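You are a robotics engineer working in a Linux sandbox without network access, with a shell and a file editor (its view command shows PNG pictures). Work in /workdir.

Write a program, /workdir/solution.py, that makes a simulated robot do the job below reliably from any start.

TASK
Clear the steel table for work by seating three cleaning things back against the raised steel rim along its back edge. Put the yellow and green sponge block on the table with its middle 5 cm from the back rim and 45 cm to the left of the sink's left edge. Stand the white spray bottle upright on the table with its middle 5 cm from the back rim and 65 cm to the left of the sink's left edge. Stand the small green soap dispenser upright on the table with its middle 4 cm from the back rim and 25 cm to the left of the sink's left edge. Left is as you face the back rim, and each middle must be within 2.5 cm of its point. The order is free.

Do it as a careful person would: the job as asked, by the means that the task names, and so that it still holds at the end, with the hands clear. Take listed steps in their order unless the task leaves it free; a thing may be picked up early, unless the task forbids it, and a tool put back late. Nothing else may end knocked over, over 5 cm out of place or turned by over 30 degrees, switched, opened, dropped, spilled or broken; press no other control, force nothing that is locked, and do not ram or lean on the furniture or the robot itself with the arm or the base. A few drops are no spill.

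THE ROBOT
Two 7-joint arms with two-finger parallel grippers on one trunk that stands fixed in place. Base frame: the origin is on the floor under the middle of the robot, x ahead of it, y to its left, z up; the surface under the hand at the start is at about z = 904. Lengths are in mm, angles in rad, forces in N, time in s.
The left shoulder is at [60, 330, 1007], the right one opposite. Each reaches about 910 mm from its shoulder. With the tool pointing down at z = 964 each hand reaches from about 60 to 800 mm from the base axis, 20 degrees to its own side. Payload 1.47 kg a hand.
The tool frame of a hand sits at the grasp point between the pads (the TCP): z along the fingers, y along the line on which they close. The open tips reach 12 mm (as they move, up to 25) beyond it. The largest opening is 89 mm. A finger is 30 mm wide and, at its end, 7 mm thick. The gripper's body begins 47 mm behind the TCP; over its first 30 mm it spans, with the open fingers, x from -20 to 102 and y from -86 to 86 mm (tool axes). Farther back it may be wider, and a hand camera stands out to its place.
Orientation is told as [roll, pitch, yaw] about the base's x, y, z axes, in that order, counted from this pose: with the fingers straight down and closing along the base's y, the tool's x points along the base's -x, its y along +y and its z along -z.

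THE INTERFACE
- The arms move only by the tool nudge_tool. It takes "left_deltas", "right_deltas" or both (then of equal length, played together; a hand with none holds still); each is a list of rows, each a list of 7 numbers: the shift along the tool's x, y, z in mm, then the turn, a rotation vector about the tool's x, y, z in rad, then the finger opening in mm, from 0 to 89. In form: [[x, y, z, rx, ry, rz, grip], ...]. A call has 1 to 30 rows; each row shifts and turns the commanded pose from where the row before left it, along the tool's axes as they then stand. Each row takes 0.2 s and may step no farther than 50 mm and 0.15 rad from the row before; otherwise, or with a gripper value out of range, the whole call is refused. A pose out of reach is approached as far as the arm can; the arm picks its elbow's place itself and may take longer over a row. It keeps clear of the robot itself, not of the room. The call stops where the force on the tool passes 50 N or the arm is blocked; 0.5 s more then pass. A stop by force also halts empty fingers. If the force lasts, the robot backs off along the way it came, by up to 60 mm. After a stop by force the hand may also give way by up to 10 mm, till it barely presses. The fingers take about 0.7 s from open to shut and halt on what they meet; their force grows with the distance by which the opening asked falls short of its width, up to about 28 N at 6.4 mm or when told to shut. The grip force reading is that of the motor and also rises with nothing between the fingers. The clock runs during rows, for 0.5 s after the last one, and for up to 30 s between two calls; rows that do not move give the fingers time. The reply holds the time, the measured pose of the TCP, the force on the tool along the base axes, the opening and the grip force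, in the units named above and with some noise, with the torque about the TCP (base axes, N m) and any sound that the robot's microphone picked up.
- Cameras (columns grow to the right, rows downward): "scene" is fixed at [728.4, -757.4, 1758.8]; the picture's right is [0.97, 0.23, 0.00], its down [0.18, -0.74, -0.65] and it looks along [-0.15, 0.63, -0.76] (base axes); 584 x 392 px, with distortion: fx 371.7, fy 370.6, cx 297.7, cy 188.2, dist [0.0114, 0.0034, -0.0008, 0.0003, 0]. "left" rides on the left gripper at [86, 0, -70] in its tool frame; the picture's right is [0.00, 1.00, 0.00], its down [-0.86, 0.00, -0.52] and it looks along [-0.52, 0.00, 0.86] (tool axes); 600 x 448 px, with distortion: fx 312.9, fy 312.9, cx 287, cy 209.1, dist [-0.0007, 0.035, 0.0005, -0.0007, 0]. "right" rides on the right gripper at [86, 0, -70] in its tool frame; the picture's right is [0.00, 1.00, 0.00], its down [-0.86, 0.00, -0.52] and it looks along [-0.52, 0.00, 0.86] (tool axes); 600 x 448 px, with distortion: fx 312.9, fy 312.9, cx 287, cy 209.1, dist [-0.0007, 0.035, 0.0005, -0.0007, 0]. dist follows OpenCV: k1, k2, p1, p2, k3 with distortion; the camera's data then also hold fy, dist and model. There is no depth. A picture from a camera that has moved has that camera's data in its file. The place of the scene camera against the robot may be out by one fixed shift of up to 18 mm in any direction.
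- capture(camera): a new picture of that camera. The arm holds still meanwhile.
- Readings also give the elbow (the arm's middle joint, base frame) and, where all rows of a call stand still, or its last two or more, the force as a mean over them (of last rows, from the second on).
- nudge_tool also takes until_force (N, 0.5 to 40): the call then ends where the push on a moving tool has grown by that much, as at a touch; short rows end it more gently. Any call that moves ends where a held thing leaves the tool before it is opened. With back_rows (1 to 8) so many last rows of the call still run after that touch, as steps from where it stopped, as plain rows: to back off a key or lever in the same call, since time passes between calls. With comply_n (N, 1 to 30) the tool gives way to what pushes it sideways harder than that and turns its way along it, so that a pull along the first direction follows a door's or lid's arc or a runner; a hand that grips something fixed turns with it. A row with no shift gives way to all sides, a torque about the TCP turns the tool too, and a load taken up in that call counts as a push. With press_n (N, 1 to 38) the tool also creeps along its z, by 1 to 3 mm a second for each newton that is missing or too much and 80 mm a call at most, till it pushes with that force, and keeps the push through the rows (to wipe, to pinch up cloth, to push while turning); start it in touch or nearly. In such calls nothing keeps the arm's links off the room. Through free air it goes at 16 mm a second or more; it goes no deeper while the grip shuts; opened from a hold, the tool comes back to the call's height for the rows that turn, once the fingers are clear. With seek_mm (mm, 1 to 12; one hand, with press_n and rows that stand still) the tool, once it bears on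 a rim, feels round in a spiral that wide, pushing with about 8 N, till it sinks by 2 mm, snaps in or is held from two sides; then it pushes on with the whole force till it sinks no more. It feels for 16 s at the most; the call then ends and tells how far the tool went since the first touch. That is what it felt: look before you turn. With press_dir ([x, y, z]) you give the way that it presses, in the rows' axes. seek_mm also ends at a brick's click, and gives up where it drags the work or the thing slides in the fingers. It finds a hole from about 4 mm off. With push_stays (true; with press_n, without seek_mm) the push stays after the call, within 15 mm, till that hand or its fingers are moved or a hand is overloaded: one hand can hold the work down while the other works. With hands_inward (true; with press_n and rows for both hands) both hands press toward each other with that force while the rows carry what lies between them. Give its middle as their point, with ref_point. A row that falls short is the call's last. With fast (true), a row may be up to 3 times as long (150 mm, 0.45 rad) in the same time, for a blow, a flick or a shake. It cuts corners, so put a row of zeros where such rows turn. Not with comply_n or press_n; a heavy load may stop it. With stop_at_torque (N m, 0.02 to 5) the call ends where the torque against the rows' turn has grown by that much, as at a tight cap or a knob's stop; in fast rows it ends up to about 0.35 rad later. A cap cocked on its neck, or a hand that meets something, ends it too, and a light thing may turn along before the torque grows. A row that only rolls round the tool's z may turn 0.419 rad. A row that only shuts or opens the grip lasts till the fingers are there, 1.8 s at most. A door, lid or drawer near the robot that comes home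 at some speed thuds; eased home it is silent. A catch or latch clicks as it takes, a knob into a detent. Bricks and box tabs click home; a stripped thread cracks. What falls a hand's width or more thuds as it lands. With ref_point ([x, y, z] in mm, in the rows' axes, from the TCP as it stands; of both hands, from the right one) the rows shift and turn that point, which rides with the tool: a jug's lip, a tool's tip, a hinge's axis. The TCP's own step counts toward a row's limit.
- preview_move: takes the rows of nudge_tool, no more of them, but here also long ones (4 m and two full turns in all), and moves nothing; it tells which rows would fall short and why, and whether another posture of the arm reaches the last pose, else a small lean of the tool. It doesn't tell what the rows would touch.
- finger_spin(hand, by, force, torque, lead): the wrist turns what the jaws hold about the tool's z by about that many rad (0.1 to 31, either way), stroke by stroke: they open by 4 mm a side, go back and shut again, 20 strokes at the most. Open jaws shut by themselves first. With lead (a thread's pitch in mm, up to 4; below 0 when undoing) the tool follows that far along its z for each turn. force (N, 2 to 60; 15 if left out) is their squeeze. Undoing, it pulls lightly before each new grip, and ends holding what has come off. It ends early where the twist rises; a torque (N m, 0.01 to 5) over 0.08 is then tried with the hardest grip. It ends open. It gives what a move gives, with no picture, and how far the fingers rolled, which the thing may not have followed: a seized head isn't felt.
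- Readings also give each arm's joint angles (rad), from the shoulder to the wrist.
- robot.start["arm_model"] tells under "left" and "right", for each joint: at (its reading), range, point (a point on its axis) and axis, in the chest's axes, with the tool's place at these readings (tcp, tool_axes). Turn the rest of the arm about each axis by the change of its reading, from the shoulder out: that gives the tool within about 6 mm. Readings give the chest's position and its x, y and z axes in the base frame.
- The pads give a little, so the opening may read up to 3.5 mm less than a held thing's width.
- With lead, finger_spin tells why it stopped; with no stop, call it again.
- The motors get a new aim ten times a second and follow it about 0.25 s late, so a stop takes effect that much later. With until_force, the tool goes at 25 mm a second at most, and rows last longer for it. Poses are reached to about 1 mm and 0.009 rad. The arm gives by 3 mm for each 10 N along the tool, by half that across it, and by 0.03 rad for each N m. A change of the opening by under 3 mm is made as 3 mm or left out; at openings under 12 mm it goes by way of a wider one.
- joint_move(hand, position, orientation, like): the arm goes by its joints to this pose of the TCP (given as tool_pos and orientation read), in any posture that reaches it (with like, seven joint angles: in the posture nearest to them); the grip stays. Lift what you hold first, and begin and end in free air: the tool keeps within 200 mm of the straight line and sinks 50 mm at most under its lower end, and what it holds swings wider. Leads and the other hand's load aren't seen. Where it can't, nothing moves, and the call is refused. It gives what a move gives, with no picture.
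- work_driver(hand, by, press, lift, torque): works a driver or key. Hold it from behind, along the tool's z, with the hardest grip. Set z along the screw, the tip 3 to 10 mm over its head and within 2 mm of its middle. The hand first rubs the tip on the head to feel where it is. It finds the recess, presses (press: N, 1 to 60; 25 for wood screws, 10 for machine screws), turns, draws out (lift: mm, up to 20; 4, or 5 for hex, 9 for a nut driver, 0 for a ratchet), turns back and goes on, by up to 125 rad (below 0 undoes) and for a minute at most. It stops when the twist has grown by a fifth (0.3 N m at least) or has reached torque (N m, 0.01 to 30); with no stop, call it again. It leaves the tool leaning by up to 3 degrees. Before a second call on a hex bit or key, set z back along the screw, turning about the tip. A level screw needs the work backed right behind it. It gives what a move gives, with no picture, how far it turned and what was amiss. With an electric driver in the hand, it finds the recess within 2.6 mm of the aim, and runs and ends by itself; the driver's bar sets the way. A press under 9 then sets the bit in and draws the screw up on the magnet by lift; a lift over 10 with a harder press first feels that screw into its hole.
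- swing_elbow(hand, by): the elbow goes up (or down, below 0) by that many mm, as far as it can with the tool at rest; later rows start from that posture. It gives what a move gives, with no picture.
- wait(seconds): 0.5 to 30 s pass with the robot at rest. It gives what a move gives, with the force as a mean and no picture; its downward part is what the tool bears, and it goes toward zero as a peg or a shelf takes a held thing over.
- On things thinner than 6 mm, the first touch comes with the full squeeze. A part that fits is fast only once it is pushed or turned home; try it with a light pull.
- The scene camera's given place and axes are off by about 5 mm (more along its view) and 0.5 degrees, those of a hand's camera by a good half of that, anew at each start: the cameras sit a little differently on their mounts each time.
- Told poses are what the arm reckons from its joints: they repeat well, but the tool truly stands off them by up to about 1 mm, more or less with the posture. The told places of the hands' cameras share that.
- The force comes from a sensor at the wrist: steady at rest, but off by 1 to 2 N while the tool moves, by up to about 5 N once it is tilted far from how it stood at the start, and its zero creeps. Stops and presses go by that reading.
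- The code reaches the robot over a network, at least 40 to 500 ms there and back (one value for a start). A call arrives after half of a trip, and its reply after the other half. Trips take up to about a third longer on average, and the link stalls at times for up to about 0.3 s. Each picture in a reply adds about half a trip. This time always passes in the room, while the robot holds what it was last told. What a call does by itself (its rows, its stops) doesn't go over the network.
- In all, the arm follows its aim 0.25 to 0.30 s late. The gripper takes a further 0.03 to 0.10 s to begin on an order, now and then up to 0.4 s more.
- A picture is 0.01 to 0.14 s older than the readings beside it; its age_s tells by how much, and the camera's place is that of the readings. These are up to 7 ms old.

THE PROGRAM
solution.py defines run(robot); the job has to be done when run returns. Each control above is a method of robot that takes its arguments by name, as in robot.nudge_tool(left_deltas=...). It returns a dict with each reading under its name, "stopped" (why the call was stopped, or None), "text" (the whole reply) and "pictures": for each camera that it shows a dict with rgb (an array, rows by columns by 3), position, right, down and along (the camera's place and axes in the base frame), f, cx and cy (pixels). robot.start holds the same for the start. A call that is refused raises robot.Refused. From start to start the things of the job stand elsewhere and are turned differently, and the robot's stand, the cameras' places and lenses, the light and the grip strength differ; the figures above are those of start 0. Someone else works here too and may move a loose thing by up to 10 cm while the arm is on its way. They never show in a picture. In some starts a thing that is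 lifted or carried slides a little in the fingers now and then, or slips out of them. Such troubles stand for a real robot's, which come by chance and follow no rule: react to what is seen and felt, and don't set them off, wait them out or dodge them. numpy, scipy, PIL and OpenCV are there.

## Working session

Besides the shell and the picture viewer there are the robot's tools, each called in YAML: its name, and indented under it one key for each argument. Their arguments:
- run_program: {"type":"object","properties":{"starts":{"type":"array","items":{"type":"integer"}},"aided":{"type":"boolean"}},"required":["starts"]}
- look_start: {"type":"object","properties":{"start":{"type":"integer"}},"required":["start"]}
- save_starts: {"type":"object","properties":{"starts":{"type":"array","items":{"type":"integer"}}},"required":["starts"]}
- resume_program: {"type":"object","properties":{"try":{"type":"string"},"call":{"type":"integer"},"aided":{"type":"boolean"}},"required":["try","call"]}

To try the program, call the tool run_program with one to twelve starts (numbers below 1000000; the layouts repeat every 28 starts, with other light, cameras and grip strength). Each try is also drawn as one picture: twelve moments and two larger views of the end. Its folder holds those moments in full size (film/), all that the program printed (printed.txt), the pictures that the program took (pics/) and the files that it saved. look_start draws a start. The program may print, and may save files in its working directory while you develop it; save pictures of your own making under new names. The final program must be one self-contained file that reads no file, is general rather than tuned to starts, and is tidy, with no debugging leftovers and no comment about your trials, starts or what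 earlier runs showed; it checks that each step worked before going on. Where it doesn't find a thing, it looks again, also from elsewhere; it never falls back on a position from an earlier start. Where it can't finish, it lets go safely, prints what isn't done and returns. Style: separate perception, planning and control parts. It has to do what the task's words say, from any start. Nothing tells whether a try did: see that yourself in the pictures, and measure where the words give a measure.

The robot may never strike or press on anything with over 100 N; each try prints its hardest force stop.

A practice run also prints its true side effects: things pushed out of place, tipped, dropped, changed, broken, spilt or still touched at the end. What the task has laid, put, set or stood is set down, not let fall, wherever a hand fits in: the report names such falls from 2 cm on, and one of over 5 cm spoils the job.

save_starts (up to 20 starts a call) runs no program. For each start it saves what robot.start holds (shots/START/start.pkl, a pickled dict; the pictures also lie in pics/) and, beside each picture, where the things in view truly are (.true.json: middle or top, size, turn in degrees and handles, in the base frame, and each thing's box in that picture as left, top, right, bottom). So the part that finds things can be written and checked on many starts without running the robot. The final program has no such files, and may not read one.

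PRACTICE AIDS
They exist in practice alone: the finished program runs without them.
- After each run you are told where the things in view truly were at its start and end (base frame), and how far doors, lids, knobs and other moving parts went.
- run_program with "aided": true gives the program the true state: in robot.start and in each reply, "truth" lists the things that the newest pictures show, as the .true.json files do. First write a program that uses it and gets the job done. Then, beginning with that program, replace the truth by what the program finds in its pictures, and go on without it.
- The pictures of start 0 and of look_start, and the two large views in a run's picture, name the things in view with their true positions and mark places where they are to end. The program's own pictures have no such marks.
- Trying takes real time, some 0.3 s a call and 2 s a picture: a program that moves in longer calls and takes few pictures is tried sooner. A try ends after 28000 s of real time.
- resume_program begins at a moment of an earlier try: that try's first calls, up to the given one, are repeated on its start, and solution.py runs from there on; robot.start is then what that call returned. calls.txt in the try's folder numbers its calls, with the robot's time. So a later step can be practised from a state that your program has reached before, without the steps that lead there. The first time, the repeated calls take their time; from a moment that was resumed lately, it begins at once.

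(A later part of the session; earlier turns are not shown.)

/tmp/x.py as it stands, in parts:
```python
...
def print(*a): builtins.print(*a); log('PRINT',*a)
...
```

run_program:
  starts: [118,119,120,121,122,123,124,125,126,127,128,129]

```text
start 118: the program ran to its end; ended at 428 s after 248 calls; force stops 0; side effects: none; picture: runs/031_start118/film.png
truly, at the start (base frame, mm): sponge middle [706.0, 148.0, 920.0]; steel table top top [490.0, 230.0, 904.0], turned -90.0 degrees; spray bottle middle [396.0, 443.0, 1039.0], turned -90.0 degrees; soap dispenser middle [331.0, -15.0, 972.0], turned -90.0 degrees; soap dispenser pump middle [331.0, -5.0, 1062.0], slid to -0.0 (shut 0.0, open 13.0); spray bottle trigger middle [396.0, 479.0, 1129.0], turned to -0.0 degrees (shut 0.0, open 20.0); red jar lid middle [467.0, 550.0, 907.0], turned -90.0 degrees
truly, at the end (base frame, mm): sponge middle [775.0, 216.0, 920.0]; steel table top top [490.0, 230.0, 904.0], turned -90.0 degrees; spray bottle middle [782.0, 412.0, 1039.0], turned -121.0 degrees; soap dispenser middle [791.0, 16.0, 972.0], turned -83.0 degrees; tap spout middle [632.0, -464.0, 1200.0], turned to 0.0 degrees (shut 0.0, open 140.0)
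truly, parts that move: soap dispenser pump slides from 0 (shut) to 13 (open) mm: -0 at the start, -0 to -0 on the way, -0 at the end; spray bottle trigger turns from 0 (shut) to 20 (open) degrees: -0 at the start, -0 to -0 on the way, -0 at the end; tap spout turns from 0 (shut) to 140 (open) degrees: 0 at the start, 0 to 0 on the way, 0 at the end; soap bottle flip lid turns from 0 (shut) to 165 (open) degrees: 152 at the start, 152 to 152 on the way, 152 at the end

start 119: the program ran to its end; ended at 313 s after 180 calls; force stops 0; side effects: none; picture: runs/031_start119/film.png
truly, at the start (base frame, mm): sponge middle [188.0, -62.0, 920.0]; steel table top top [490.0, 30.0, 904.0], turned -90.0 degrees; spray bottle middle [631.0, 229.0, 1039.0], turned -90.0 degrees; soap dispenser middle [569.0, -280.0, 972.0], turned -90.0 degrees; soap dispenser pump middle [569.0, -270.0, 1062.0], slid to -0.0 (shut 0.0, open 13.0); spray bottle trigger middle [631.0, 265.0, 1129.0], turned to -0.0 degrees (shut 0.0, open 20.0); red jar lid middle [398.0, 264.0, 907.0], turned -90.0 degrees
truly, at the end (base frame, mm): sponge middle [772.0, 12.0, 920.0]; steel table top top [490.0, 30.0, 904.0], turned -90.0 degrees; spray bottle middle [780.0, 212.0, 1039.0], turned -89.0 degrees; soap dispenser middle [790.0, -190.0, 972.0], turned -90.0 degrees
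truly, parts that move: soap dispenser pump slides from 0 (shut) to 13 (open) mm: -0 at the start, -0 to -0 on the way, -0 at the end; spray bottle trigger turns from 0 (shut) to 20 (open) degrees: -0 at the start, -0 to -0 on the way, -0 at the end; tap spout turns from 0 (shut) to 140 (open) degrees: 0 at the start, 0 to 0 on the way, 0 at the end; tap lever turns from 0 (shut) to 42 (open) degrees: 0 at the start, 0 to 0 on the way, 0 at the end; tap temperature knob turns from 0 (shut) to 90 (open) degrees: -0 at the start, -0 to -0 on the way, -0 at the end

start 120: the program ran to its end; ended at 304 s after 173 calls; force stops 0; side effects: none; picture: runs/031_start120/film.png
truly, at the start (base frame, mm): sponge middle [360.0, 94.0, 920.0]; steel table top top [490.0, -70.0, 904.0], turned -90.0 degrees; spray bottle middle [653.0, 151.0, 1039.0], turned -90.0 degrees; soap dispenser middle [652.0, -432.0, 972.0], turned -90.0 degrees; spray bottle trigger middle [653.0, 188.0, 1129.0], turned to -0.0 degrees (shut 0.0, open 20.0); soap dispenser pump middle [652.0, -422.0, 1062.0], slid to -0.0 (shut 0.0, open 13.0); red jar lid middle [470.0, 250.0, 907.0], turned -90.0 degrees
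truly, at the end (base frame, mm): sponge middle [770.0, -90.0, 920.0]; steel table top top [490.0, -70.0, 904.0], turned -90.0 degrees; spray bottle middle [777.0, 108.0, 1039.0], turned -90.0 degrees; soap dispenser middle [788.0, -289.0, 972.0], turned -88.0 degrees
truly, parts that move: spray bottle trigger turns from 0 (shut) to 20 (open) degrees: -0 at the start, -0 to -0 on the way, -0 at the end; soap dispenser pump slides from 0 (shut) to 13 (open) mm: -0 at the start, -0 to -0 on the way, -0 at the end; tap spout turns from 0 (shut) to 140 (open) degrees: 0 at the start, 0 to 0 on the way, 0 at the end; tap lever turns from 0 (shut) to 42 (open) degrees: 0 at the start, 0 to 0 on the way, 0 at the end; tap temperature knob turns from 0 (shut) to 90 (open) degrees: -0 at the start, -0 to -0 on the way, -0 at the end

start 121: the program ran to its end; ended at 405 s after 201 calls; force stops 0; side effects: none; picture: runs/031_start121/film.png
truly, at the start (base frame, mm): sponge middle [216.0, -155.0, 920.0]; steel table top top [490.0, 30.0, 904.0], turned -90.0 degrees; spray bottle middle [248.0, 177.0, 1039.0], turned -90.0 degrees; soap dispenser middle [462.0, -251.0, 972.0], turned -90.0 degrees; soap dispenser pump middle [462.0, -241.0, 1062.0], slid to -0.0 (shut 0.0, open 13.0); red jar lid middle [398.0, 307.0, 907.0], turned -90.0 degrees
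truly, at the end (base frame, mm): sponge middle [768.0, 11.0, 920.0]; steel table top top [490.0, 30.0, 904.0], turned -90.0 degrees; spray bottle middle [776.0, 206.0, 1039.0], turned -120.0 degrees; soap dispenser middle [786.0, -191.0, 972.0], turned -90.0 degrees
truly, parts that move: soap dispenser pump slides from 0 (shut) to 13 (open) mm: -0 at the start, -0 to -0 on the way, -0 at the end; spray bottle trigger turns from 0 (shut) to 20 (open) degrees: -0 at the start, -0 to -0 on the way, -0 at the end; tap spout turns from 0 (shut) to 140 (open) degrees: 0 at the start, 0 to 0 on the way, 0 at the end; tap lever turns from 0 (shut) to 42 (open) degrees: 0 at the start, 0 to 0 on the way, 0 at the end

start 122: the program ran to its end; ended at 500 s after 260 calls; force stops 0; side effects: none; picture: runs/031_start122/film.png
truly, at the start (base frame, mm): sponge middle [478.0, -80.0, 920.0]; steel table top top [590.0, -70.0, 904.0], turned -90.0 degrees; spray bottle middle [404.0, 165.0, 1039.0], turned -90.0 degrees; soap dispenser middle [835.0, -356.0, 972.0], turned -90.0 degrees; spray bottle trigger middle [404.0, 202.0, 1129.0], turned to -0.0 degrees (shut 0.0, open 20.0); red jar lid middle [597.0, 250.0, 907.0], turned -90.0 degrees
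truly, at the end (base frame, mm): sponge middle [873.0, -88.0, 920.0]; steel table top top [590.0, -70.0, 904.0], turned -90.0 degrees; spray bottle middle [881.0, 110.0, 1039.0], turned -125.0 degrees; soap dispenser middle [892.0, -287.0, 972.0], turned -89.0 degrees
truly, parts that move: spray bottle trigger turns from 0 (shut) to 20 (open) degrees: -0 at the start, -0 to -0 on the way, -0 at the end; silver drive wheel turns from 0 (shut) to 360 (open) degrees: 0 at the start, 0 to 0 on the way, 0 at the end; can opener head slides from 0 (shut) to 100 (open) mm: -0 at the start, -0 to -0 on the way, -0 at the end; soap dispenser pump slides from 0 (shut) to 13 (open) mm: -0 at the start, -0 to 0.1 on the way, -0 at the end; tap spout turns from 0 (shut) to 140 (open) degrees: 0 at the start, 0 to 0 on the way, 0 at the end

start 123: the program ran to its end; ended at 396 s after 190 calls; force stops 0; side effects: none; picture: runs/031_start123/film.png
truly, at the start (base frame, mm): sponge middle [391.0, -171.0, 920.0]; steel table top top [490.0, -70.0, 904.0], turned -90.0 degrees; spray bottle middle [462.0, 206.0, 1039.0], turned -90.0 degrees; soap dispenser middle [527.0, -198.0, 972.0], turned -90.0 degrees; spray bottle trigger middle [462.0, 243.0, 1129.0], turned to -0.0 degrees (shut 0.0, open 20.0); soap dispenser pump middle [527.0, -188.0, 1062.0], slid to -0.0 (shut 0.0, open 13.0)
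truly, at the end (base frame, mm): sponge middle [773.0, -88.0, 920.0]; steel table top top [490.0, -70.0, 904.0], turned -90.0 degrees; spray bottle middle [779.0, 110.0, 1039.0], turned -90.0 degrees; soap dispenser middle [792.0, -291.0, 972.0], turned -92.0 degrees
truly, parts that move: spray bottle trigger turns from 0 (shut) to 20 (open) degrees: -0 at the start, -0 to -0 on the way, -0 at the end; soap dispenser pump slides from 0 (shut) to 13 (open) mm: -0 at the start, -0 to -0 on the way, -0 at the end

start 124: the program ran to its end; ended at 437 s after 216 calls; force stops 0; side effects: none; picture: runs/031_start124/film.png
truly, at the start (base frame, mm): sponge middle [311.0, 4.0, 920.0]; steel table top top [540.0, -20.0, 904.0], turned -90.0 degrees; spray bottle middle [400.0, 356.0, 1039.0], turned -90.0 degrees; soap dispenser middle [411.0, -174.0, 972.0], turned -90.0 degrees; soap dispenser pump middle [411.0, -164.0, 1062.0], slid to -0.0 (shut 0.0, open 13.0); spray bottle trigger middle [400.0, 392.0, 1129.0], turned to -0.0 degrees (shut 0.0, open 20.0); red jar lid middle [319.0, 300.0, 907.0], turned -90.0 degrees
truly, at the end (base frame, mm): sponge middle [821.0, -36.0, 920.0]; steel table top top [540.0, -20.0, 904.0], turned -90.0 degrees; spray bottle middle [824.0, 162.0, 1039.0], turned -130.0 degrees; soap dispenser middle [834.0, -235.0, 972.0], turned -130.0 degrees
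truly, parts that move: soap dispenser pump slides from 0 (shut) to 13 (open) mm: -0 at the start, -0 to -0 on the way, -0 at the end; spray bottle trigger turns from 0 (shut) to 20 (open) degrees: -0 at the start, -0 to -0 on the way, -0 at the end; can opener head slides from 0 (shut) to 100 (open) mm: -0 at the start, -0 to -0 on the way, -0 at the end; can opener crank turns from 0 (shut) to 360 (open) degrees: 0 at the start, 0 to 0 on the way, 0 at the end; silver drive wheel turns from 0 (shut) to 360 (open) degrees: 0 at the start, 0 to 0 on the way, 0 at the end; silver roller arm slides from 0 (shut) to 3 (open) mm: -0 at the start, -0 to -0 on the way, -0 at the end; tap spout turns from 0 (shut) to 140 (open) degrees: 0 at the start, 0 to 0 on the way, 0 at the end

start 125: the program ran to its end; ended at 404 s after 200 calls; force stops 0; side effects: none; picture: runs/031_start125/film.png
truly, at the start (base frame, mm): sponge middle [442.0, -45.0, 920.0]; steel table top top [540.0, 80.0, 904.0], turned -90.0 degrees; spray bottle middle [532.0, 379.0, 1039.0], turned -90.0 degrees; soap dispenser middle [532.0, -298.0, 972.0], turned -90.0 degrees; soap dispenser pump middle [532.0, -288.0, 1062.0], slid to -0.0 (shut 0.0, open 13.0); spray bottle trigger middle [532.0, 416.0, 1129.0], turned to -0.0 degrees (shut 0.0, open 20.0); red jar lid middle [448.0, 327.0, 907.0], turned -90.0 degrees
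truly, at the end (base frame, mm): sponge middle [827.0, 61.0, 920.0]; steel table top top [540.0, 80.0, 904.0], turned -90.0 degrees; spray bottle middle [836.0, 261.0, 1039.0], turned -112.0 degrees; soap dispenser middle [843.0, -140.0, 972.0], turned -103.0 degrees
truly, parts that move: soap dispenser pump slides from 0 (shut) to 13 (open) mm: -0 at the start, -0 to -0 on the way, -0 at the end; spray bottle trigger turns from 0 (shut) to 20 (open) degrees: -0 at the start, -0 to -0 on the way, -0 at the end; tap spout turns from 0 (shut) to 140 (open) degrees: 0 at the start, 0 to 0 on the way, 0 at the end; tap lever turns from 0 (shut) to 42 (open) degrees: 0 at the start, 0 to 0 on the way, 0 at the end; tap temperature knob turns from 0 (shut) to 90 (open) degrees: -0 at the start, -0 to -0 on the way, -0 at the end

start 126: the program ran to its end; ended at 441 s after 221 calls; force stops 0; side effects: none; picture: runs/031_start126/film.png
truly, at the start (base frame, mm): sponge middle [304.0, 72.0, 920.0]; steel table top top [490.0, 230.0, 904.0], turned -90.0 degrees; spray bottle middle [303.0, 620.0, 1039.0], turned -90.0 degrees; soap dispenser middle [329.0, -76.0, 972.0], turned -90.0 degrees; soap dispenser pump middle [329.0, -66.0, 1062.0], slid to -0.0 (shut 0.0, open 13.0); red jar lid middle [202.0, 550.0, 907.0], turned -90.0 degrees
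truly, at the end (base frame, mm): sponge middle [773.0, 208.0, 920.0]; steel table top top [490.0, 230.0, 904.0], turned -90.0 degrees; spray bottle middle [779.0, 406.0, 1039.0], turned -130.0 degrees; soap dispenser middle [793.0, 8.0, 972.0], turned -94.0 degrees; tap spout middle [632.0, -464.0, 1200.0], turned to 0.0 degrees (shut 0.0, open 140.0)
truly, parts that move: soap dispenser pump slides from 0 (shut) to 13 (open) mm: -0 at the start, -0 to -0 on the way, -0 at the end; tap spout turns from 0 (shut) to 140 (open) degrees: 0 at the start, 0 to 0 on the way, 0 at the end; soap bottle flip lid turns from 0 (shut) to 165 (open) degrees: 152 at the start, 152 to 152 on the way, 152 at the end; spray bottle trigger turns from 0 (shut) to 20 (open) degrees: -0 at the start, -0 to -0 on the way, -0 at the end; can opener head slides from 0 (shut) to 100 (open) mm: -0 at the start, -0 to -0 on the way, -0 at the end; can opener crank turns from 0 (shut) to 360 (open) degrees: 0 at the start, 0 to 0 on the way, 0 at the end; silver roller arm slides from 0 (shut) to 3 (open) mm: -0 at the start, -0 to -0 on the way, -0 at the end; tap lever turns from 0 (shut) to 42 (open) degrees: 0 at the start, 0 to 0 on the way, 0 at the end

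start 127: the program ran to its end; ended at 365 s after 194 calls; force stops 0; side effects: none; picture: runs/031_start127/film.png
truly, at the start (base frame, mm): sponge middle [756.0, -153.0, 920.0]; steel table top top [590.0, -20.0, 904.0], turned -90.0 degrees; spray bottle middle [434.0, 0.0, 1039.0], turned -90.0 degrees; soap dispenser middle [464.0, -442.0, 972.0], turned -90.0 degrees; spray bottle trigger middle [434.0, 37.0, 1129.0], turned to -0.0 degrees (shut 0.0, open 20.0); soap dispenser pump middle [464.0, -432.0, 1062.0], slid to -0.0 (shut 0.0, open 13.0); red jar lid middle [498.0, 141.0, 907.0], turned -90.0 degrees
truly, at the end (base frame, mm): sponge middle [872.0, -37.0, 920.0]; steel table top top [590.0, -20.0, 904.0], turned -90.0 degrees; spray bottle middle [877.0, 161.0, 1039.0], turned -118.0 degrees; soap dispenser middle [889.0, -238.0, 972.0], turned -100.0 degrees
truly, parts that move: spray bottle trigger turns from 0 (shut) to 20 (open) degrees: -0 at the start, -0 to -0 on the way, -0 at the end; soap dispenser pump slides from 0 (shut) to 13 (open) mm: -0 at the start, -0 to -0 on the way, -0 at the end; tap spout turns from 0 (shut) to 140 (open) degrees: 0 at the start, 0 to 0 on the way, 0 at the end; tap lever turns from 0 (shut) to 42 (open) degrees: 0 at the start, 0 to 0 on the way, 0 at the end

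start 128: the program ran to its end; ended at 476 s after 240 calls; force stops 0; side effects: none; picture: runs/031_start128/film.png
truly, at the start (base frame, mm): sponge middle [497.0, 27.0, 920.0]; steel table top top [490.0, -70.0, 904.0], turned -90.0 degrees; spray bottle middle [513.0, 162.0, 1039.0], turned -90.0 degrees; soap dispenser middle [425.0, -114.0, 972.0], turned -90.0 degrees; soap dispenser pump middle [425.0, -104.0, 1062.0], slid to -0.0 (shut 0.0, open 13.0); spray bottle trigger middle [513.0, 199.0, 1129.0], turned to -0.0 degrees (shut 0.0, open 20.0); red jar lid middle [280.0, 250.0, 907.0], turned -90.0 degrees
truly, at the end (base frame, mm): sponge middle [774.0, -94.0, 920.0]; steel table top top [490.0, -70.0, 904.0], turned -90.0 degrees; spray bottle middle [781.0, 109.0, 1039.0], turned -122.0 degrees; soap dispenser middle [790.0, -292.0, 972.0], turned -91.0 degrees
truly, parts that move: soap dispenser pump slides from 0 (shut) to 13 (open) mm: -0 at the start, -0 to -0 on the way, -0 at the end; spray bottle trigger turns from 0 (shut) to 20 (open) degrees: -0 at the start, -0 to -0 on the way, -0 at the end
Starting over with the soap dispenser: it slipped out of the fingers.

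start 129: the program ran to its end; ended at 344 s after 198 calls; force stops 0; side effects: none; picture: runs/031_start129/film.png
truly, at the start (base frame, mm): sponge middle [559.0, -76.0, 920.0]; steel table top top [490.0, -20.0, 904.0], turned -90.0 degrees; spray bottle middle [559.0, 93.0, 1039.0], turned -90.0 degrees; soap dispenser middle [418.0, -447.0, 972.0], turned -90.0 degrees; soap dispenser pump middle [418.0, -437.0, 1062.0], slid to -0.0 (shut 0.0, open 13.0); spray bottle trigger middle [559.0, 130.0, 1129.0], turned to -0.0 degrees (shut 0.0, open 20.0); red jar lid middle [398.0, 143.0, 907.0], turned -90.0 degrees
truly, at the end (base frame, mm): sponge middle [772.0, -39.0, 920.0]; steel table top top [490.0, -20.0, 904.0], turned -90.0 degrees; spray bottle middle [781.0, 161.0, 1039.0], turned -86.0 degrees; soap dispenser middle [788.0, -240.0, 972.0], turned -90.0 degrees
truly, parts that move: soap dispenser pump slides from 0 (shut) to 13 (open) mm: -0 at the start, -0 to -0 on the way, -0 at the end; spray bottle trigger turns from 0 (shut) to 20 (open) degrees: -0 at the start, -0 to -0 on the way, -0 at the end; tap spout turns from 0 (shut) to 140 (open) degrees: 0 at the start, 0 to 0 on the way, 0 at the end; tap lever turns from 0 (shut) to 42 (open) degrees: 0 at the start, 0 to 0 on the way, 0 at the end; tap temperature knob turns from 0 (shut) to 90 (open) degrees: -0 at the start, -0 to -0 on the way, -0 at the end
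```

```bash
cd /workdir; ls runs/031_start128; cat runs/031_start12[28]/printed.txt; python3 - <<'E'
import numpy as np
R={118:((490,230),(775,216),(782,412),(791,16)),119:((490,30),(772,12),(780,212),(790,-190)),120:((490,-70),(770,-90),(777,108),(788,-289)),
121:((490,30),(768,11),(776,206),(786,-191)),122:((590,-70),(873,-88),(881,110),(892,-287)),123:((490,-70),(773,-88),(779,110),(792,-291)),
124:((540,-20),(821,-36),(824,162),(834,-235)),125:((540,80),(827,61),(836,261),(843,-140)),126:((490,230),(773,208),(779,406),(793,8)),
127:((590,-20),(872,-37),(877,161),(889,-238)),128:((490,-70),(774,-94),(781,109),(790,-292)),129:((490,-20),(772,-39),(781,161),(788,-240))}
for s,(t,*p) in R.items(): print(s,[round(float(np.linalg.norm(np.subtract(q,t)-g)),1) for q,g in zip(p,((290,-20),(290,180),(300,-220)))])
E
```

```text
calls.txt
film
film.png
pics
printed.txt
solution.py
Starting over with the soap dispenser: it slipped out of the fingers.
118 [7.8, 2.8, 6.1]
119 [8.2, 2.0, 0.0]
120 [10.0, 3.6, 2.2]
121 [12.0, 5.7, 4.1]
122 [7.3, 1.0, 3.6]
123 [7.3, 1.0, 2.2]
124 [9.8, 6.3, 7.8]
125 [3.2, 6.1, 3.0]
126 [7.3, 4.1, 3.6]
127 [8.5, 3.2, 2.2]
128 [7.2, 1.4, 2.0]
129 [8.1, 1.4, 2.0]
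```

View /workdir/runs/031_start128/film.png

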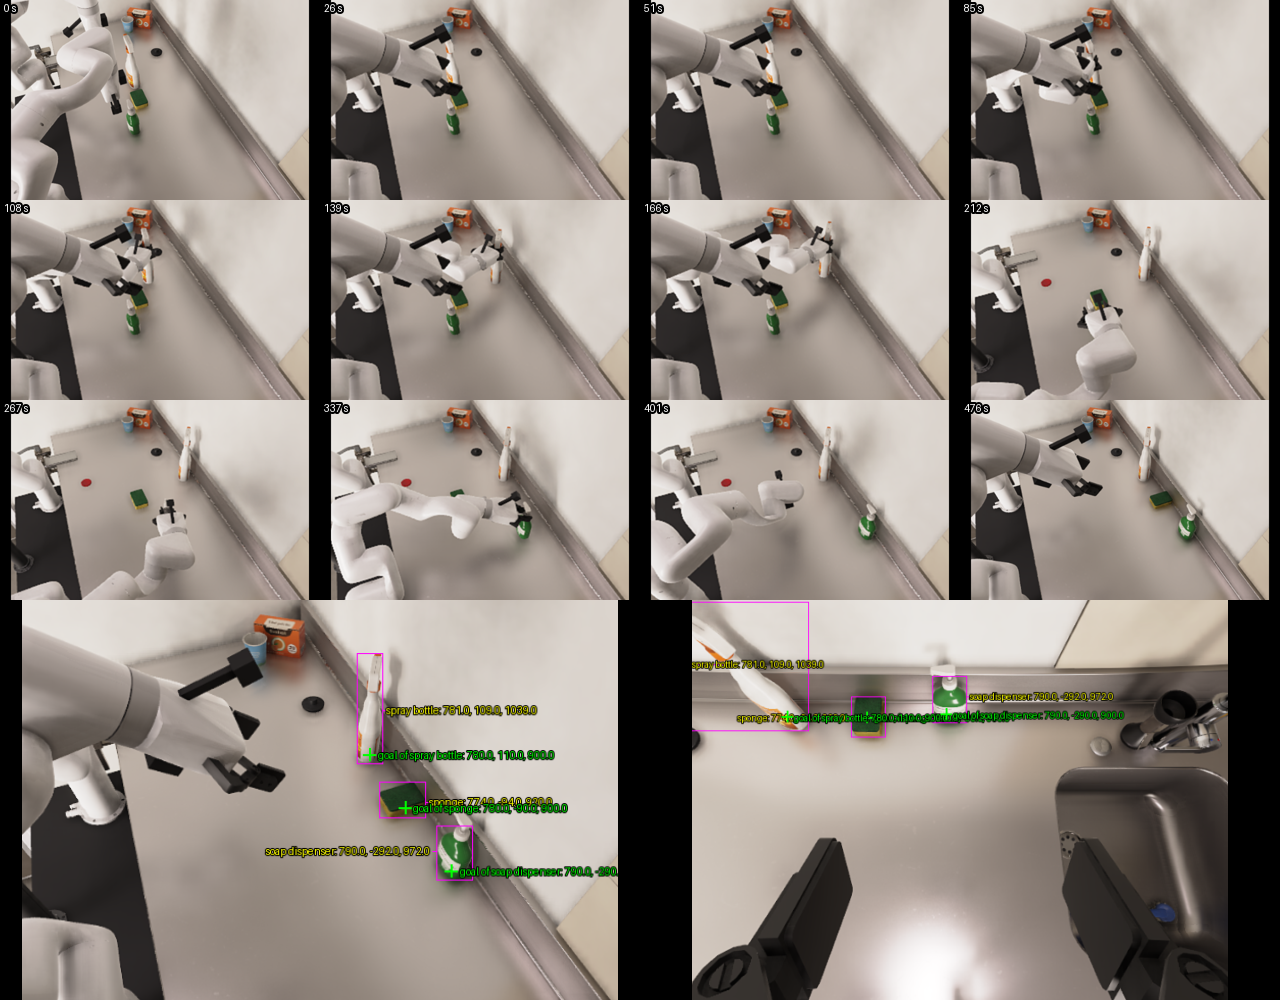

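run_program:
  starts: [130,131,132,133,134,135,136,137]

```text
start 130: the program ran to its end; ended at 363 s after 186 calls; force stops 0; side effects: none; picture: runs/032_start130/film.png
truly, at the start (base frame, mm): sponge middle [442.0, -176.0, 920.0]; steel table top top [540.0, -70.0, 904.0], turned -90.0 degrees; spray bottle middle [396.0, 72.0, 1039.0], turned -90.0 degrees; soap dispenser middle [592.0, -298.0, 972.0], turned -90.0 degrees; spray bottle trigger middle [396.0, 109.0, 1129.0], turned to -0.0 degrees (shut 0.0, open 20.0); soap dispenser pump middle [592.0, -288.0, 1062.0], slid to -0.0 (shut 0.0, open 13.0); red jar lid middle [384.0, 250.0, 907.0], turned -90.0 degrees
truly, at the end (base frame, mm): sponge middle [820.0, -88.0, 920.0]; steel table top top [540.0, -70.0, 904.0], turned -90.0 degrees; spray bottle middle [827.0, 111.0, 1039.0], turned -118.0 degrees; soap dispenser middle [838.0, -290.0, 972.0], turned -92.0 degrees
truly, parts that move: spray bottle trigger turns from 0 (shut) to 20 (open) degrees: -0 at the start, -0 to -0 on the way, -0 at the end; soap dispenser pump slides from 0 (shut) to 13 (open) mm: -0 at the start, -0 to -0 on the way, -0 at the end; tap spout turns from 0 (shut) to 140 (open) degrees: 0 at the start, 0 to 0 on the way, 0 at the end

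start 131: the program ran to its end; ended at 386 s after 220 calls; force stops 0; side effects: none; picture: runs/032_start131/film.png
truly, at the start (base frame, mm): sponge middle [220.0, 163.0, 920.0]; steel table top top [490.0, 330.0, 904.0], turned -90.0 degrees; spray bottle middle [281.0, 571.0, 1039.0], turned -90.0 degrees; soap dispenser middle [354.0, 80.0, 972.0], turned -90.0 degrees; soap dispenser pump middle [354.0, 90.0, 1062.0], slid to -0.0 (shut 0.0, open 13.0); red jar lid middle [398.0, 512.0, 907.0], turned -90.0 degrees
truly, at the end (base frame, mm): sponge middle [771.0, 311.0, 920.0]; steel table top top [490.0, 330.0, 904.0], turned -90.0 degrees; spray bottle middle [770.0, 504.0, 1039.0], turned -142.0 degrees; soap dispenser middle [788.0, 109.0, 972.0], turned -93.0 degrees; tap spout middle [632.0, -364.0, 1200.0], turned to 0.0 degrees (shut 0.0, open 140.0); soap bottle cap middle [445.0, -580.0, 1156.0], turned -78.0 degrees; soap bottle flip lid middle [452.0, -615.0, 1165.0], turned to 152.0 degrees (shut 0.0, open 165.0)
truly, parts that move: soap dispenser pump slides from 0 (shut) to 13 (open) mm: -0 at the start, -0 to -0 on the way, -0 at the end; tap spout turns from 0 (shut) to 140 (open) degrees: 0 at the start, 0 to 0 on the way, 0 at the end; soap bottle flip lid turns from 0 (shut) to 165 (open) degrees: 152 at the start, 152 to 152 on the way, 152 at the end; spray bottle trigger turns from 0 (shut) to 20 (open) degrees: -0 at the start, -0 to -0 on the way, -0 at the end; can opener crank turns from 0 (shut) to 360 (open) degrees: 0 at the start, 0 to 0 on the way, 0 at the end; can opener head slides from 0 (shut) to 100 (open) mm: -0 at the start, -0 to -0 on the way, -0 at the end

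start 132: the program ran to its end; ended at 594 s after 305 calls; force stops 0; side effects: none; picture: runs/032_start132/film.png
truly, at the start (base frame, mm): sponge middle [227.0, 142.0, 920.0]; steel table top top [490.0, 130.0, 904.0], turned -90.0 degrees; spray bottle middle [466.0, 172.0, 1039.0], turned -90.0 degrees; soap dispenser middle [325.0, -63.0, 972.0], turned -90.0 degrees; soap dispenser pump middle [325.0, -53.0, 1062.0], slid to -0.0 (shut 0.0, open 13.0); spray bottle trigger middle [466.0, 209.0, 1129.0], turned to -0.0 degrees (shut 0.0, open 20.0)
truly, at the end (base frame, mm): sponge middle [773.0, 107.0, 920.0]; steel table top top [490.0, 130.0, 904.0], turned -90.0 degrees; spray bottle middle [778.0, 308.0, 1039.0], turned -90.0 degrees; soap dispenser middle [790.0, -94.0, 972.0], turned -109.0 degrees; tap spout middle [632.0, -564.0, 1200.0], turned to 0.0 degrees (shut 0.0, open 140.0)
truly, parts that move: soap dispenser pump slides from 0 (shut) to 13 (open) mm: -0 at the start, -0 to -0 on the way, -0 at the end; spray bottle trigger turns from 0 (shut) to 20 (open) degrees: -0 at the start, -0 to -0 on the way, -0 at the end; tap spout turns from 0 (shut) to 140 (open) degrees: 0 at the start, 0 to 0 on the way, 0 at the end
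Starting over with the soap dispenser: it slipped out of the fingers.

start 133: the program ran to its end; ended at 351 s after 185 calls; force stops 0; side effects: none; picture: runs/032_start133/film.png
truly, at the start (base frame, mm): sponge middle [601.0, -54.0, 920.0]; steel table top top [490.0, -70.0, 904.0], turned -90.0 degrees; spray bottle middle [576.0, 368.0, 1039.0], turned -90.0 degrees; soap dispenser middle [367.0, -80.0, 972.0], turned -90.0 degrees; soap dispenser pump middle [367.0, -70.0, 1062.0], slid to -0.0 (shut 0.0, open 13.0); spray bottle trigger middle [576.0, 405.0, 1129.0], turned to -0.0 degrees (shut 0.0, open 20.0); red jar lid middle [398.0, 421.0, 907.0], turned -90.0 degrees
truly, at the end (base frame, mm): sponge middle [772.0, -91.0, 920.0]; steel table top top [490.0, -70.0, 904.0], turned -90.0 degrees; spray bottle middle [780.0, 109.0, 1039.0], turned -99.0 degrees; soap dispenser middle [788.0, -292.0, 972.0], turned -133.0 degrees
truly, parts that move: soap dispenser pump slides from 0 (shut) to 13 (open) mm: -0 at the start, -0 to -0 on the way, -0 at the end; spray bottle trigger turns from 0 (shut) to 20 (open) degrees: -0 at the start, -0 to -0 on the way, -0 at the end; tea box lid turns from 0 (shut) to 105 (open) degrees: 2.9 at the start, 2.9 to 2.9 on the way, 2.9 at the end

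start 134: the program ran to its end; ended at 369 s after 198 calls; force stops 0; side effects: none; picture: runs/032_start134/film.png
truly, at the start (base frame, mm): sponge middle [428.0, -172.0, 920.0]; steel table top top [590.0, -70.0, 904.0], turned -90.0 degrees; spray bottle middle [493.0, 76.0, 1039.0], turned -90.0 degrees; soap dispenser middle [522.0, -216.0, 972.0], turned -90.0 degrees; spray bottle trigger middle [493.0, 113.0, 1129.0], turned to -0.0 degrees (shut 0.0, open 20.0); soap dispenser pump middle [522.0, -206.0, 1062.0], slid to -0.0 (shut 0.0, open 13.0); red jar lid middle [304.0, 250.0, 907.0], turned -90.0 degrees
truly, at the end (base frame, mm): sponge middle [872.0, -83.0, 920.0]; steel table top top [590.0, -70.0, 904.0], turned -90.0 degrees; spray bottle middle [877.0, 116.0, 1039.0], turned -110.0 degrees; soap dispenser middle [890.0, -285.0, 972.0], turned -120.0 degrees
truly, parts that move: spray bottle trigger turns from 0 (shut) to 20 (open) degrees: -0 at the start, -0 to -0 on the way, -0 at the end; soap dispenser pump slides from 0 (shut) to 13 (open) mm: -0 at the start, -0 to -0 on the way, -0 at the end; tap spout turns from 0 (shut) to 140 (open) degrees: 0 at the start, 0 to 0 on the way, 0 at the end

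start 135: the program ran to its end; ended at 450 s after 223 calls; force stops 0; side effects: none; picture: runs/032_start135/film.png
truly, at the start (base frame, mm): sponge middle [316.0, 136.0, 920.0]; steel table top top [490.0, -70.0, 904.0], turned -90.0 degrees; spray bottle middle [499.0, 349.0, 1039.0], turned -90.0 degrees; soap dispenser middle [291.0, -182.0, 972.0], turned -90.0 degrees; soap dispenser pump middle [291.0, -172.0, 1062.0], slid to -0.0 (shut 0.0, open 13.0); spray bottle trigger middle [499.0, 386.0, 1129.0], turned to -0.0 degrees (shut 0.0, open 20.0); red jar lid middle [398.0, 285.0, 907.0], turned -90.0 degrees
truly, at the end (base frame, mm): sponge middle [774.0, -93.0, 920.0]; steel table top top [490.0, -70.0, 904.0], turned -90.0 degrees; spray bottle middle [781.0, 106.0, 1039.0], turned -100.0 degrees; soap dispenser middle [791.0, -291.0, 972.0], turned 103.0 degrees
truly, parts that move: soap dispenser pump slides from 0 (shut) to 13 (open) mm: -0 at the start, -0 to -0 on the way, -0 at the end; spray bottle trigger turns from 0 (shut) to 20 (open) degrees: -0 at the start, -0 to -0 on the way, -0 at the end; tea box lid turns from 0 (shut) to 105 (open) degrees: 2.9 at the start, 2.9 to 2.9 on the way, 2.9 at the end; can opener head slides from 0 (shut) to 100 (open) mm: -0 at the start, -0 to -0 on the way, -0 at the end

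start 136: the program ran to its end; ended at 348 s after 179 calls; force stops 0; side effects: none; picture: runs/032_start136/film.png
truly, at the start (base frame, mm): sponge middle [442.0, -296.0, 920.0]; steel table top top [490.0, -70.0, 904.0], turned -90.0 degrees; spray bottle middle [618.0, -37.0, 1039.0], turned -90.0 degrees; soap dispenser middle [703.0, -259.0, 972.0], turned -90.0 degrees; spray bottle trigger middle [618.0, 0.0, 1129.0], turned to -0.0 degrees (shut 0.0, open 20.0); red jar lid middle [446.0, 250.0, 907.0], turned -90.0 degrees; soap dispenser pump middle [703.0, -249.0, 1062.0], slid to -0.0 (shut 0.0, open 13.0)
truly, at the end (base frame, mm): sponge middle [771.0, -87.0, 920.0]; steel table top top [490.0, -70.0, 904.0], turned -90.0 degrees; spray bottle middle [778.0, 113.0, 1039.0], turned -90.0 degrees; soap dispenser middle [791.0, -287.0, 972.0], turned -89.0 degrees
truly, parts that move: spray bottle trigger turns from 0 (shut) to 20 (open) degrees: -0 at the start, -0 to -0 on the way, -0 at the end; soap dispenser pump slides from 0 (shut) to 13 (open) mm: -0 at the start, -0 to -0 on the way, -0 at the end; tap spout turns from 0 (shut) to 140 (open) degrees: 0 at the start, 0 to 0 on the way, 0 at the end

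start 137: the program ran to its end; ended at 345 s after 190 calls; force stops 0; side effects: none; picture: runs/032_start137/film.png
truly, at the start (base frame, mm): sponge middle [598.0, -69.0, 920.0]; steel table top top [540.0, 80.0, 904.0], turned -90.0 degrees; spray bottle middle [677.0, 111.0, 1039.0], turned -90.0 degrees; soap dispenser middle [322.0, -75.0, 972.0], turned -90.0 degrees; soap dispenser pump middle [322.0, -65.0, 1062.0], slid to -0.0 (shut 0.0, open 13.0); red jar lid middle [448.0, 349.0, 907.0], turned -90.0 degrees; spray bottle trigger middle [677.0, 147.0, 1129.0], turned to -0.0 degrees (shut 0.0, open 20.0)
truly, at the end (base frame, mm): sponge middle [820.0, 57.0, 920.0]; steel table top top [540.0, 80.0, 904.0], turned -90.0 degrees; spray bottle middle [830.0, 259.0, 1039.0], turned -90.0 degrees; soap dispenser middle [839.0, -142.0, 972.0], turned -88.0 degrees
truly, parts that move: soap dispenser pump slides from 0 (shut) to 13 (open) mm: -0 at the start, -0 to -0 on the way, -0 at the end; spray bottle trigger turns from 0 (shut) to 20 (open) degrees: -0 at the start, -0 to -0 on the way, -0 at the end; tap spout turns from 0 (shut) to 140 (open) degrees: 0 at the start, 0 to 0 on the way, 0 at the end
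```

run_program:
  starts: [138,139,140,141,142,143,144,145]

```text
start 138: the program ran to its end; ended at 370 s after 192 calls; force stops 0; side effects: none; picture: runs/033_start138/film.png
truly, at the start (base frame, mm): sponge middle [558.0, 37.0, 920.0]; steel table top top [490.0, -20.0, 904.0], turned -90.0 degrees; spray bottle middle [449.0, -58.0, 1039.0], turned -90.0 degrees; soap dispenser middle [425.0, -209.0, 972.0], turned -90.0 degrees; soap dispenser pump middle [425.0, -199.0, 1062.0], slid to -0.0 (shut 0.0, open 13.0); spray bottle trigger middle [449.0, -21.0, 1129.0], turned to -0.0 degrees (shut 0.0, open 20.0); red jar lid middle [333.0, 300.0, 907.0], turned -90.0 degrees
truly, at the end (base frame, mm): sponge middle [774.0, -37.0, 920.0]; steel table top top [490.0, -20.0, 904.0], turned -90.0 degrees; spray bottle middle [782.0, 161.0, 1039.0], turned -100.0 degrees; soap dispenser middle [789.0, -239.0, 972.0], turned -120.0 degrees
truly, parts that move: soap dispenser pump slides from 0 (shut) to 13 (open) mm: -0 at the start, -0 to -0 on the way, -0 at the end; spray bottle trigger turns from 0 (shut) to 20 (open) degrees: -0 at the start, -0 to -0 on the way, -0 at the end; tap spout turns from 0 (shut) to 140 (open) degrees: 0 at the start, 0 to 0 on the way, 0 at the end; tap lever turns from 0 (shut) to 42 (open) degrees: 0 at the start, 0 to 0 on the way, 0 at the end

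start 139: the program ran to its end; ended at 357 s after 190 calls; force stops 0; side effects: none; picture: runs/033_start139/film.png
truly, at the start (base frame, mm): sponge middle [311.0, 182.0, 920.0]; steel table top top [490.0, -70.0, 904.0], turned -90.0 degrees; spray bottle middle [546.0, 222.0, 1039.0], turned -90.0 degrees; soap dispenser middle [314.0, -401.0, 972.0], turned -90.0 degrees; spray bottle trigger middle [546.0, 259.0, 1129.0], turned to -0.0 degrees (shut 0.0, open 20.0); soap dispenser pump middle [314.0, -391.0, 1062.0], slid to -0.0 (shut 0.0, open 13.0); red jar lid middle [398.0, 369.0, 907.0], turned -90.0 degrees
truly, at the end (base frame, mm): sponge middle [773.0, -92.0, 920.0]; steel table top top [490.0, -70.0, 904.0], turned -90.0 degrees; spray bottle middle [777.0, 106.0, 1039.0], turned -90.0 degrees; soap dispenser middle [789.0, -293.0, 972.0], turned -90.0 degrees
truly, parts that move: spray bottle trigger turns from 0 (shut) to 20 (open) degrees: -0 at the start, -0 to -0 on the way, -0 at the end; soap dispenser pump slides from 0 (shut) to 13 (open) mm: -0 at the start, -0 to -0 on the way, -0 at the end; tap lever turns from 0 (shut) to 42 (open) degrees: 0 at the start, 0 to 0 on the way, 0 at the end; tap spout turns from 0 (shut) to 140 (open) degrees: 0 at the start, 0 to 0 on the way, 0 at the end; tap temperature knob turns from 0 (shut) to 90 (open) degrees: -0 at the start, -0 to -0 on the way, -0 at the end; can opener head slides from 0 (shut) to 100 (open) mm: -0 at the start, -0 to -0 on the way, -0 at the end; can opener crank turns from 0 (shut) to 360 (open) degrees: 0 at the start, 0 to 0 on the way, 0 at the end

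start 140: the program ran to its end; ended at 346 s after 182 calls; force stops 0; side effects: none; picture: runs/033_start140/film.png
truly, at the start (base frame, mm): sponge middle [615.0, -109.0, 920.0]; steel table top top [540.0, -20.0, 904.0], turned -90.0 degrees; spray bottle middle [506.0, 178.0, 1039.0], turned -90.0 degrees; soap dispenser middle [461.0, -301.0, 972.0], turned -90.0 degrees; soap dispenser pump middle [461.0, -291.0, 1062.0], slid to -0.0 (shut 0.0, open 13.0); red jar lid middle [640.0, 300.0, 907.0], turned -90.0 degrees
truly, at the end (base frame, mm): sponge middle [821.0, -35.0, 920.0]; steel table top top [540.0, -20.0, 904.0], turned -90.0 degrees; spray bottle middle [827.0, 163.0, 1039.0], turned -110.0 degrees; soap dispenser middle [839.0, -235.0, 972.0], turned -111.0 degrees
truly, parts that move: soap dispenser pump slides from 0 (shut) to 13 (open) mm: -0 at the start, -0 to -0 on the way, -0 at the end; spray bottle trigger turns from 0 (shut) to 20 (open) degrees: -0 at the start, -0 to -0 on the way, -0 at the end; tap spout turns from 0 (shut) to 140 (open) degrees: 0 at the start, 0 to 0 on the way, 0 at the end; tap lever turns from 0 (shut) to 42 (open) degrees: 0 at the start, 0 to 0 on the way, 0 at the end

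start 141: the program ran to its end; ended at 539 s after 246 calls; force stops 0; side effects: none; picture: runs/033_start141/film.png
truly, at the start (base frame, mm): sponge middle [355.0, 91.0, 920.0]; steel table top top [490.0, 30.0, 904.0], turned -90.0 degrees; spray bottle middle [202.0, 271.0, 1039.0], turned -90.0 degrees; soap dispenser middle [233.0, -33.0, 972.0], turned -90.0 degrees; soap dispenser pump middle [233.0, -23.0, 1062.0], slid to -0.0 (shut 0.0, open 13.0); red jar lid middle [398.0, 418.0, 907.0], turned -90.0 degrees
truly, at the end (base frame, mm): sponge middle [772.0, 16.0, 920.0]; steel table top top [490.0, 30.0, 904.0], turned -90.0 degrees; spray bottle middle [780.0, 214.0, 1039.0], turned -123.0 degrees; soap dispenser middle [788.0, -183.0, 972.0], turned 100.0 degrees
truly, parts that move: soap dispenser pump slides from 0 (shut) to 13 (open) mm: -0 at the start, -0 to -0 on the way, -0 at the end; spray bottle trigger turns from 0 (shut) to 20 (open) degrees: -0 at the start, -0 to -0 on the way, -0 at the end; tap spout turns from 0 (shut) to 140 (open) degrees: 0 at the start, 0 to 0 on the way, 0 at the end; silver drive wheel turns from 0 (shut) to 360 (open) degrees: 0 at the start, 0 to 0 on the way, 0 at the end; can opener crank turns from 0 (shut) to 360 (open) degrees: 0 at the start, 0 to 0 on the way, 0 at the end; can opener head slides from 0 (shut) to 100 (open) mm: -0 at the start, -0 to -0 on the way, -0 at the end

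start 142: the program ran to its end; ended at 372 s after 207 calls; force stops 0; side effects: none; picture: runs/033_start142/film.png
truly, at the start (base frame, mm): sponge middle [783.0, -123.0, 920.0]; steel table top top [590.0, 130.0, 904.0], turned -90.0 degrees; spray bottle middle [640.0, 240.0, 1039.0], turned -90.0 degrees; soap dispenser middle [497.0, 32.0, 972.0], turned -90.0 degrees; soap bottle cap middle [545.0, -780.0, 1156.0], turned -78.0 degrees; soap bottle flip lid middle [552.0, -815.0, 1165.0], turned to 152.0 degrees (shut 0.0, open 165.0); dish soap bottle middle [545.0, -780.0, 1029.0], turned -78.0 degrees; tap spout middle [732.0, -564.0, 1200.0], turned to 0.0 degrees (shut 0.0, open 140.0); soap dispenser pump middle [497.0, 42.0, 1062.0], slid to -0.0 (shut 0.0, open 13.0); spray bottle trigger middle [640.0, 277.0, 1129.0], turned to -0.0 degrees (shut 0.0, open 20.0); tap lever middle [747.0, -555.0, 1003.0], turned to 0.0 degrees (shut 0.0, open 42.0); tap temperature knob middle [758.0, -603.0, 1003.0], turned to -0.0 degrees (shut 0.0, open 90.0); sink overflow tube middle [827.0, -543.0, 971.0], turned -76.0 degrees
truly, at the end (base frame, mm): sponge middle [870.0, 106.0, 920.0]; steel table top top [590.0, 130.0, 904.0], turned -90.0 degrees; spray bottle middle [880.0, 307.0, 1039.0], turned -90.0 degrees; soap dispenser middle [888.0, -94.0, 972.0], turned -115.0 degrees
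truly, parts that move: soap bottle flip lid turns from 0 (shut) to 165 (open) degrees: 152 at the start, 152 to 152 on the way, 152 at the end; tap spout turns from 0 (shut) to 140 (open) degrees: 0 at the start, 0 to 0 on the way, 0 at the end; soap dispenser pump slides from 0 (shut) to 13 (open) mm: -0 at the start, -0 to 0.1 on the way, -0 at the end; spray bottle trigger turns from 0 (shut) to 20 (open) degrees: -0 at the start, -0 to -0 on the way, -0 at the end; tap lever turns from 0 (shut) to 42 (open) degrees: 0 at the start, 0 to 0 on the way, 0 at the end; tap temperature knob turns from 0 (shut) to 90 (open) degrees: -0 at the start, -0 to -0 on the way, -0 at the end

start 143: the program ran to its end; ended at 368 s after 214 calls; force stops 0; side effects: none; picture: runs/033_start143/film.png
truly, at the start (base frame, mm): sponge middle [258.0, 418.0, 920.0]; steel table top top [490.0, 130.0, 904.0], turned -90.0 degrees; spray bottle middle [446.0, 463.0, 1039.0], turned -90.0 degrees; soap dispenser middle [534.0, 19.0, 972.0], turned -90.0 degrees; soap dispenser pump middle [534.0, 29.0, 1062.0], slid to -0.0 (shut 0.0, open 13.0); spray bottle trigger middle [446.0, 500.0, 1129.0], turned to -0.0 degrees (shut 0.0, open 20.0)
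truly, at the end (base frame, mm): sponge middle [771.0, 112.0, 920.0]; steel table top top [490.0, 130.0, 904.0], turned -90.0 degrees; spray bottle middle [780.0, 309.0, 1039.0], turned -110.0 degrees; soap dispenser middle [787.0, -87.0, 972.0], turned -109.0 degrees; tap spout middle [632.0, -564.0, 1200.0], turned to 0.0 degrees (shut 0.0, open 140.0)
truly, parts that move: soap dispenser pump slides from 0 (shut) to 13 (open) mm: -0 at the start, -0 to -0 on the way, -0 at the end; spray bottle trigger turns from 0 (shut) to 20 (open) degrees: -0 at the start, -0 to -0 on the way, -0 at the end; tap spout turns from 0 (shut) to 140 (open) degrees: 0 at the start, 0 to 0 on the way, 0 at the end; silver roller arm slides from 0 (shut) to 3 (open) mm: -0 at the start, -0 to -0 on the way, -0 at the end; silver drive wheel turns from 0 (shut) to 360 (open) degrees: 0 at the start, 0 to 0 on the way, 0 at the end; can opener head slides from 0 (shut) to 100 (open) mm: -0 at the start, -0 to -0 on the way, -0 at the end; can opener crank turns from 0 (shut) to 360 (open) degrees: 0 at the start, 0 to 0 on the way, 0 at the end

start 144: the program ran to its end; ended at 292 s after 161 calls; force stops 0; side effects: none; picture: runs/033_start144/film.png
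truly, at the start (base frame, mm): sponge middle [542.0, 3.0, 920.0]; steel table top top [540.0, -20.0, 904.0], turned -90.0 degrees; spray bottle middle [722.0, 152.0, 1039.0], turned -90.0 degrees; soap dispenser middle [627.0, -228.0, 972.0], turned -90.0 degrees; soap dispenser pump middle [627.0, -218.0, 1062.0], slid to -0.0 (shut 0.0, open 13.0)
truly, at the end (base frame, mm): sponge middle [823.0, -43.0, 920.0]; steel table top top [540.0, -20.0, 904.0], turned -90.0 degrees; spray bottle middle [831.0, 157.0, 1039.0], turned -91.0 degrees; soap dispenser middle [840.0, -243.0, 972.0], turned -94.0 degrees
truly, parts that move: soap dispenser pump slides from 0 (shut) to 13 (open) mm: -0 at the start, -0 to -0 on the way, -0 at the end; spray bottle trigger turns from 0 (shut) to 20 (open) degrees: -0 at the start, -0 to -0 on the way, -0 at the end; tap spout turns from 0 (shut) to 140 (open) degrees: 0 at the start, 0 to 0 on the way, 0 at the end

start 145: the program ran to its end; ended at 428 s after 202 calls; force stops 0; side effects: none; picture: runs/033_start145/film.png
truly, at the start (base frame, mm): sponge middle [553.0, -418.0, 920.0]; steel table top top [590.0, -20.0, 904.0], turned -90.0 degrees; spray bottle middle [614.0, -50.0, 1039.0], turned -90.0 degrees; soap dispenser middle [316.0, -456.0, 972.0], turned -90.0 degrees; soap dispenser pump middle [316.0, -446.0, 1062.0], slid to -0.0 (shut 0.0, open 13.0); spray bottle trigger middle [614.0, -13.0, 1129.0], turned to -0.0 degrees (shut 0.0, open 20.0); red jar lid middle [498.0, 133.0, 907.0], turned -90.0 degrees
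truly, at the end (base frame, mm): sponge middle [877.0, -39.0, 920.0]; steel table top top [590.0, -20.0, 904.0], turned -90.0 degrees; spray bottle middle [883.0, 158.0, 1039.0], turned -101.0 degrees; soap dispenser middle [893.0, -240.0, 972.0], turned -109.0 degrees
truly, parts that move: soap dispenser pump slides from 0 (shut) to 13 (open) mm: -0 at the start, -0 to -0 on the way, -0 at the end; spray bottle trigger turns from 0 (shut) to 20 (open) degrees: -0 at the start, -0 to -0 on the way, -0 at the end; tap lever turns from 0 (shut) to 42 (open) degrees: 0 at the start, 0 to 0 on the way, 0 at the end; tap spout turns from 0 (shut) to 140 (open) degrees: 0 at the start, 0 to 0 on the way, 0 at the end; tap temperature knob turns from 0 (shut) to 90 (open) degrees: -0 at the start, -0 to -0 on the way, -0 at the end
```

```bash
cd /workdir; python3 - <<'E'
import numpy as np
R={130:((540,-70),(820,-88),(827,111),(838,-290)),131:((490,330),(771,311),(770,504),(788,109)),132:((490,130),(773,107),(778,308),(790,-94)),
133:((490,-70),(772,-91),(780,109),(788,-292)),134:((590,-70),(872,-83),(877,116),(890,-285)),135:((490,-70),(774,-93),(781,106),(791,-291)),
136:((490,-70),(771,-87),(778,113),(791,-287)),137:((540,80),(820,57),(830,259),(839,-142)),138:((490,-20),(774,-37),(782,161),(789,-239)),
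139:((490,-70),(773,-92),(777,106),(789,-293)),140:((540,-20),(821,-35),(827,163),(839,-235)),141:((490,30),(772,16),(780,214),(788,-183)),
142:((590,130),(870,106),(880,307),(888,-94)),143:((490,130),(771,112),(780,309),(787,-87)),144:((540,-20),(823,-43),(831,157),(840,-243)),145:((590,-20),(877,-39),(883,158),(893,-240))}
for s,(t,*p) in R.items(): print(s,[round(float(np.linalg.norm(np.subtract(q,t)-g)),1) for q,g in zip(p,((290,-20),(290,180),(300,-220)))])
E
md5sum solution.py runs/033_start145/solution.py runs/031_start118/solution.py; head -c 1500 runs/032_start132/calls.txt
```

```text
130 [10.2, 3.2, 2.0]
131 [9.1, 11.7, 2.2]
132 [7.6, 2.8, 4.0]
133 [8.1, 1.0, 2.8]
134 [10.6, 6.7, 5.0]
135 [6.7, 4.1, 1.4]
136 [9.5, 3.6, 3.2]
137 [10.4, 1.0, 2.2]
138 [6.7, 2.2, 1.4]
139 [7.3, 5.0, 3.2]
140 [10.3, 4.2, 5.1]
141 [10.0, 4.0, 7.3]
142 [10.8, 3.0, 4.5]
143 [9.2, 1.0, 4.2]
144 [7.6, 3.2, 3.0]
145 [3.2, 3.6, 3.0]
4303d2f0b4f661f6029b2c682e993771  solution.py
4303d2f0b4f661f6029b2c682e993771  runs/033_start145/solution.py
4303d2f0b4f661f6029b2c682e993771  runs/031_start118/solution.py
1 6.1 s nudge_tool
2 8.7 s nudge_tool
3 9.8 s joint_move
4 10.1 s capture
5 16.5 s nudge_tool
6 19.3 s nudge_tool
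7 20.7 s joint_move
8 21.0 s capture
9 21.5 s capture
10 21.9 s capture
11 25.4 s nudge_tool
12 25.6 s capture
13 29.1 s nudge_tool
14 30.1 s joint_move
15 33.4 s nudge_tool
16 33.6 s capture
17 37.1 s nudge_tool
18 38.1 s joint_move
19 41.0 s nudge_tool
20 41.2 s capture
21 44.3 s nudge_tool
22 45.2 s joint_move
23 47.2 s nudge_tool
24 47.4 s capture
25 49.5 s nudge_tool
26 50.4 s joint_move
27 60.2 s nudge_tool
28 60.4 s capture
29 62.9 s nudge_tool
30 63.9 s joint_move
31 66.4 s nudge_tool
32 66.6 s capture
33 69.1 s nudge_tool
34 70.0 s joint_move
35 81.5 s nudge_tool
36 81.8 s capture
37 84.7 s nudge_tool
38 84.9 s capture
39 88.4 s nudge_tool
40 88.6 s capture
41 92.2 s nudge_tool
42 92.4 s capture
43 95.7 s nudge_tool
44 95.9 s capture
45 98.7 s nudge_tool
46 98.9 s capture
47 100.3 s wait
48 102.4 s nudge_tool
49 102.6 s capture
50 105.2 s nudge_tool
51 105.4 s capture
52 107.3 s wait
53 108.5 s wait
54 109.7 s wait
55 113.7 s nudge_tool
56 113.9 s capture
57 115.9 s wait
58 117.1 s wait
59 118.2 s wait
60 122.2 s nudge_tool
61 122.4 s capture
62 124.2 s wait
63 125.4 s wait
64 126.6 s wait
65 130.6 s nudge_tool
66 130.8 s capture
67 132.9 s wait
68 134.1 s wait
69 135.3 s wait
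70 139.3 s nudge_tool
71 139.5 s capture
72 141.5 s wait
73 142.7 s wait
74 143.9 s wait
75 146.6 s nudge_tool
76 146.8 s capture
77 148.8 s wait
78 150.0 s wait
79 151.2 s wait
80 
```

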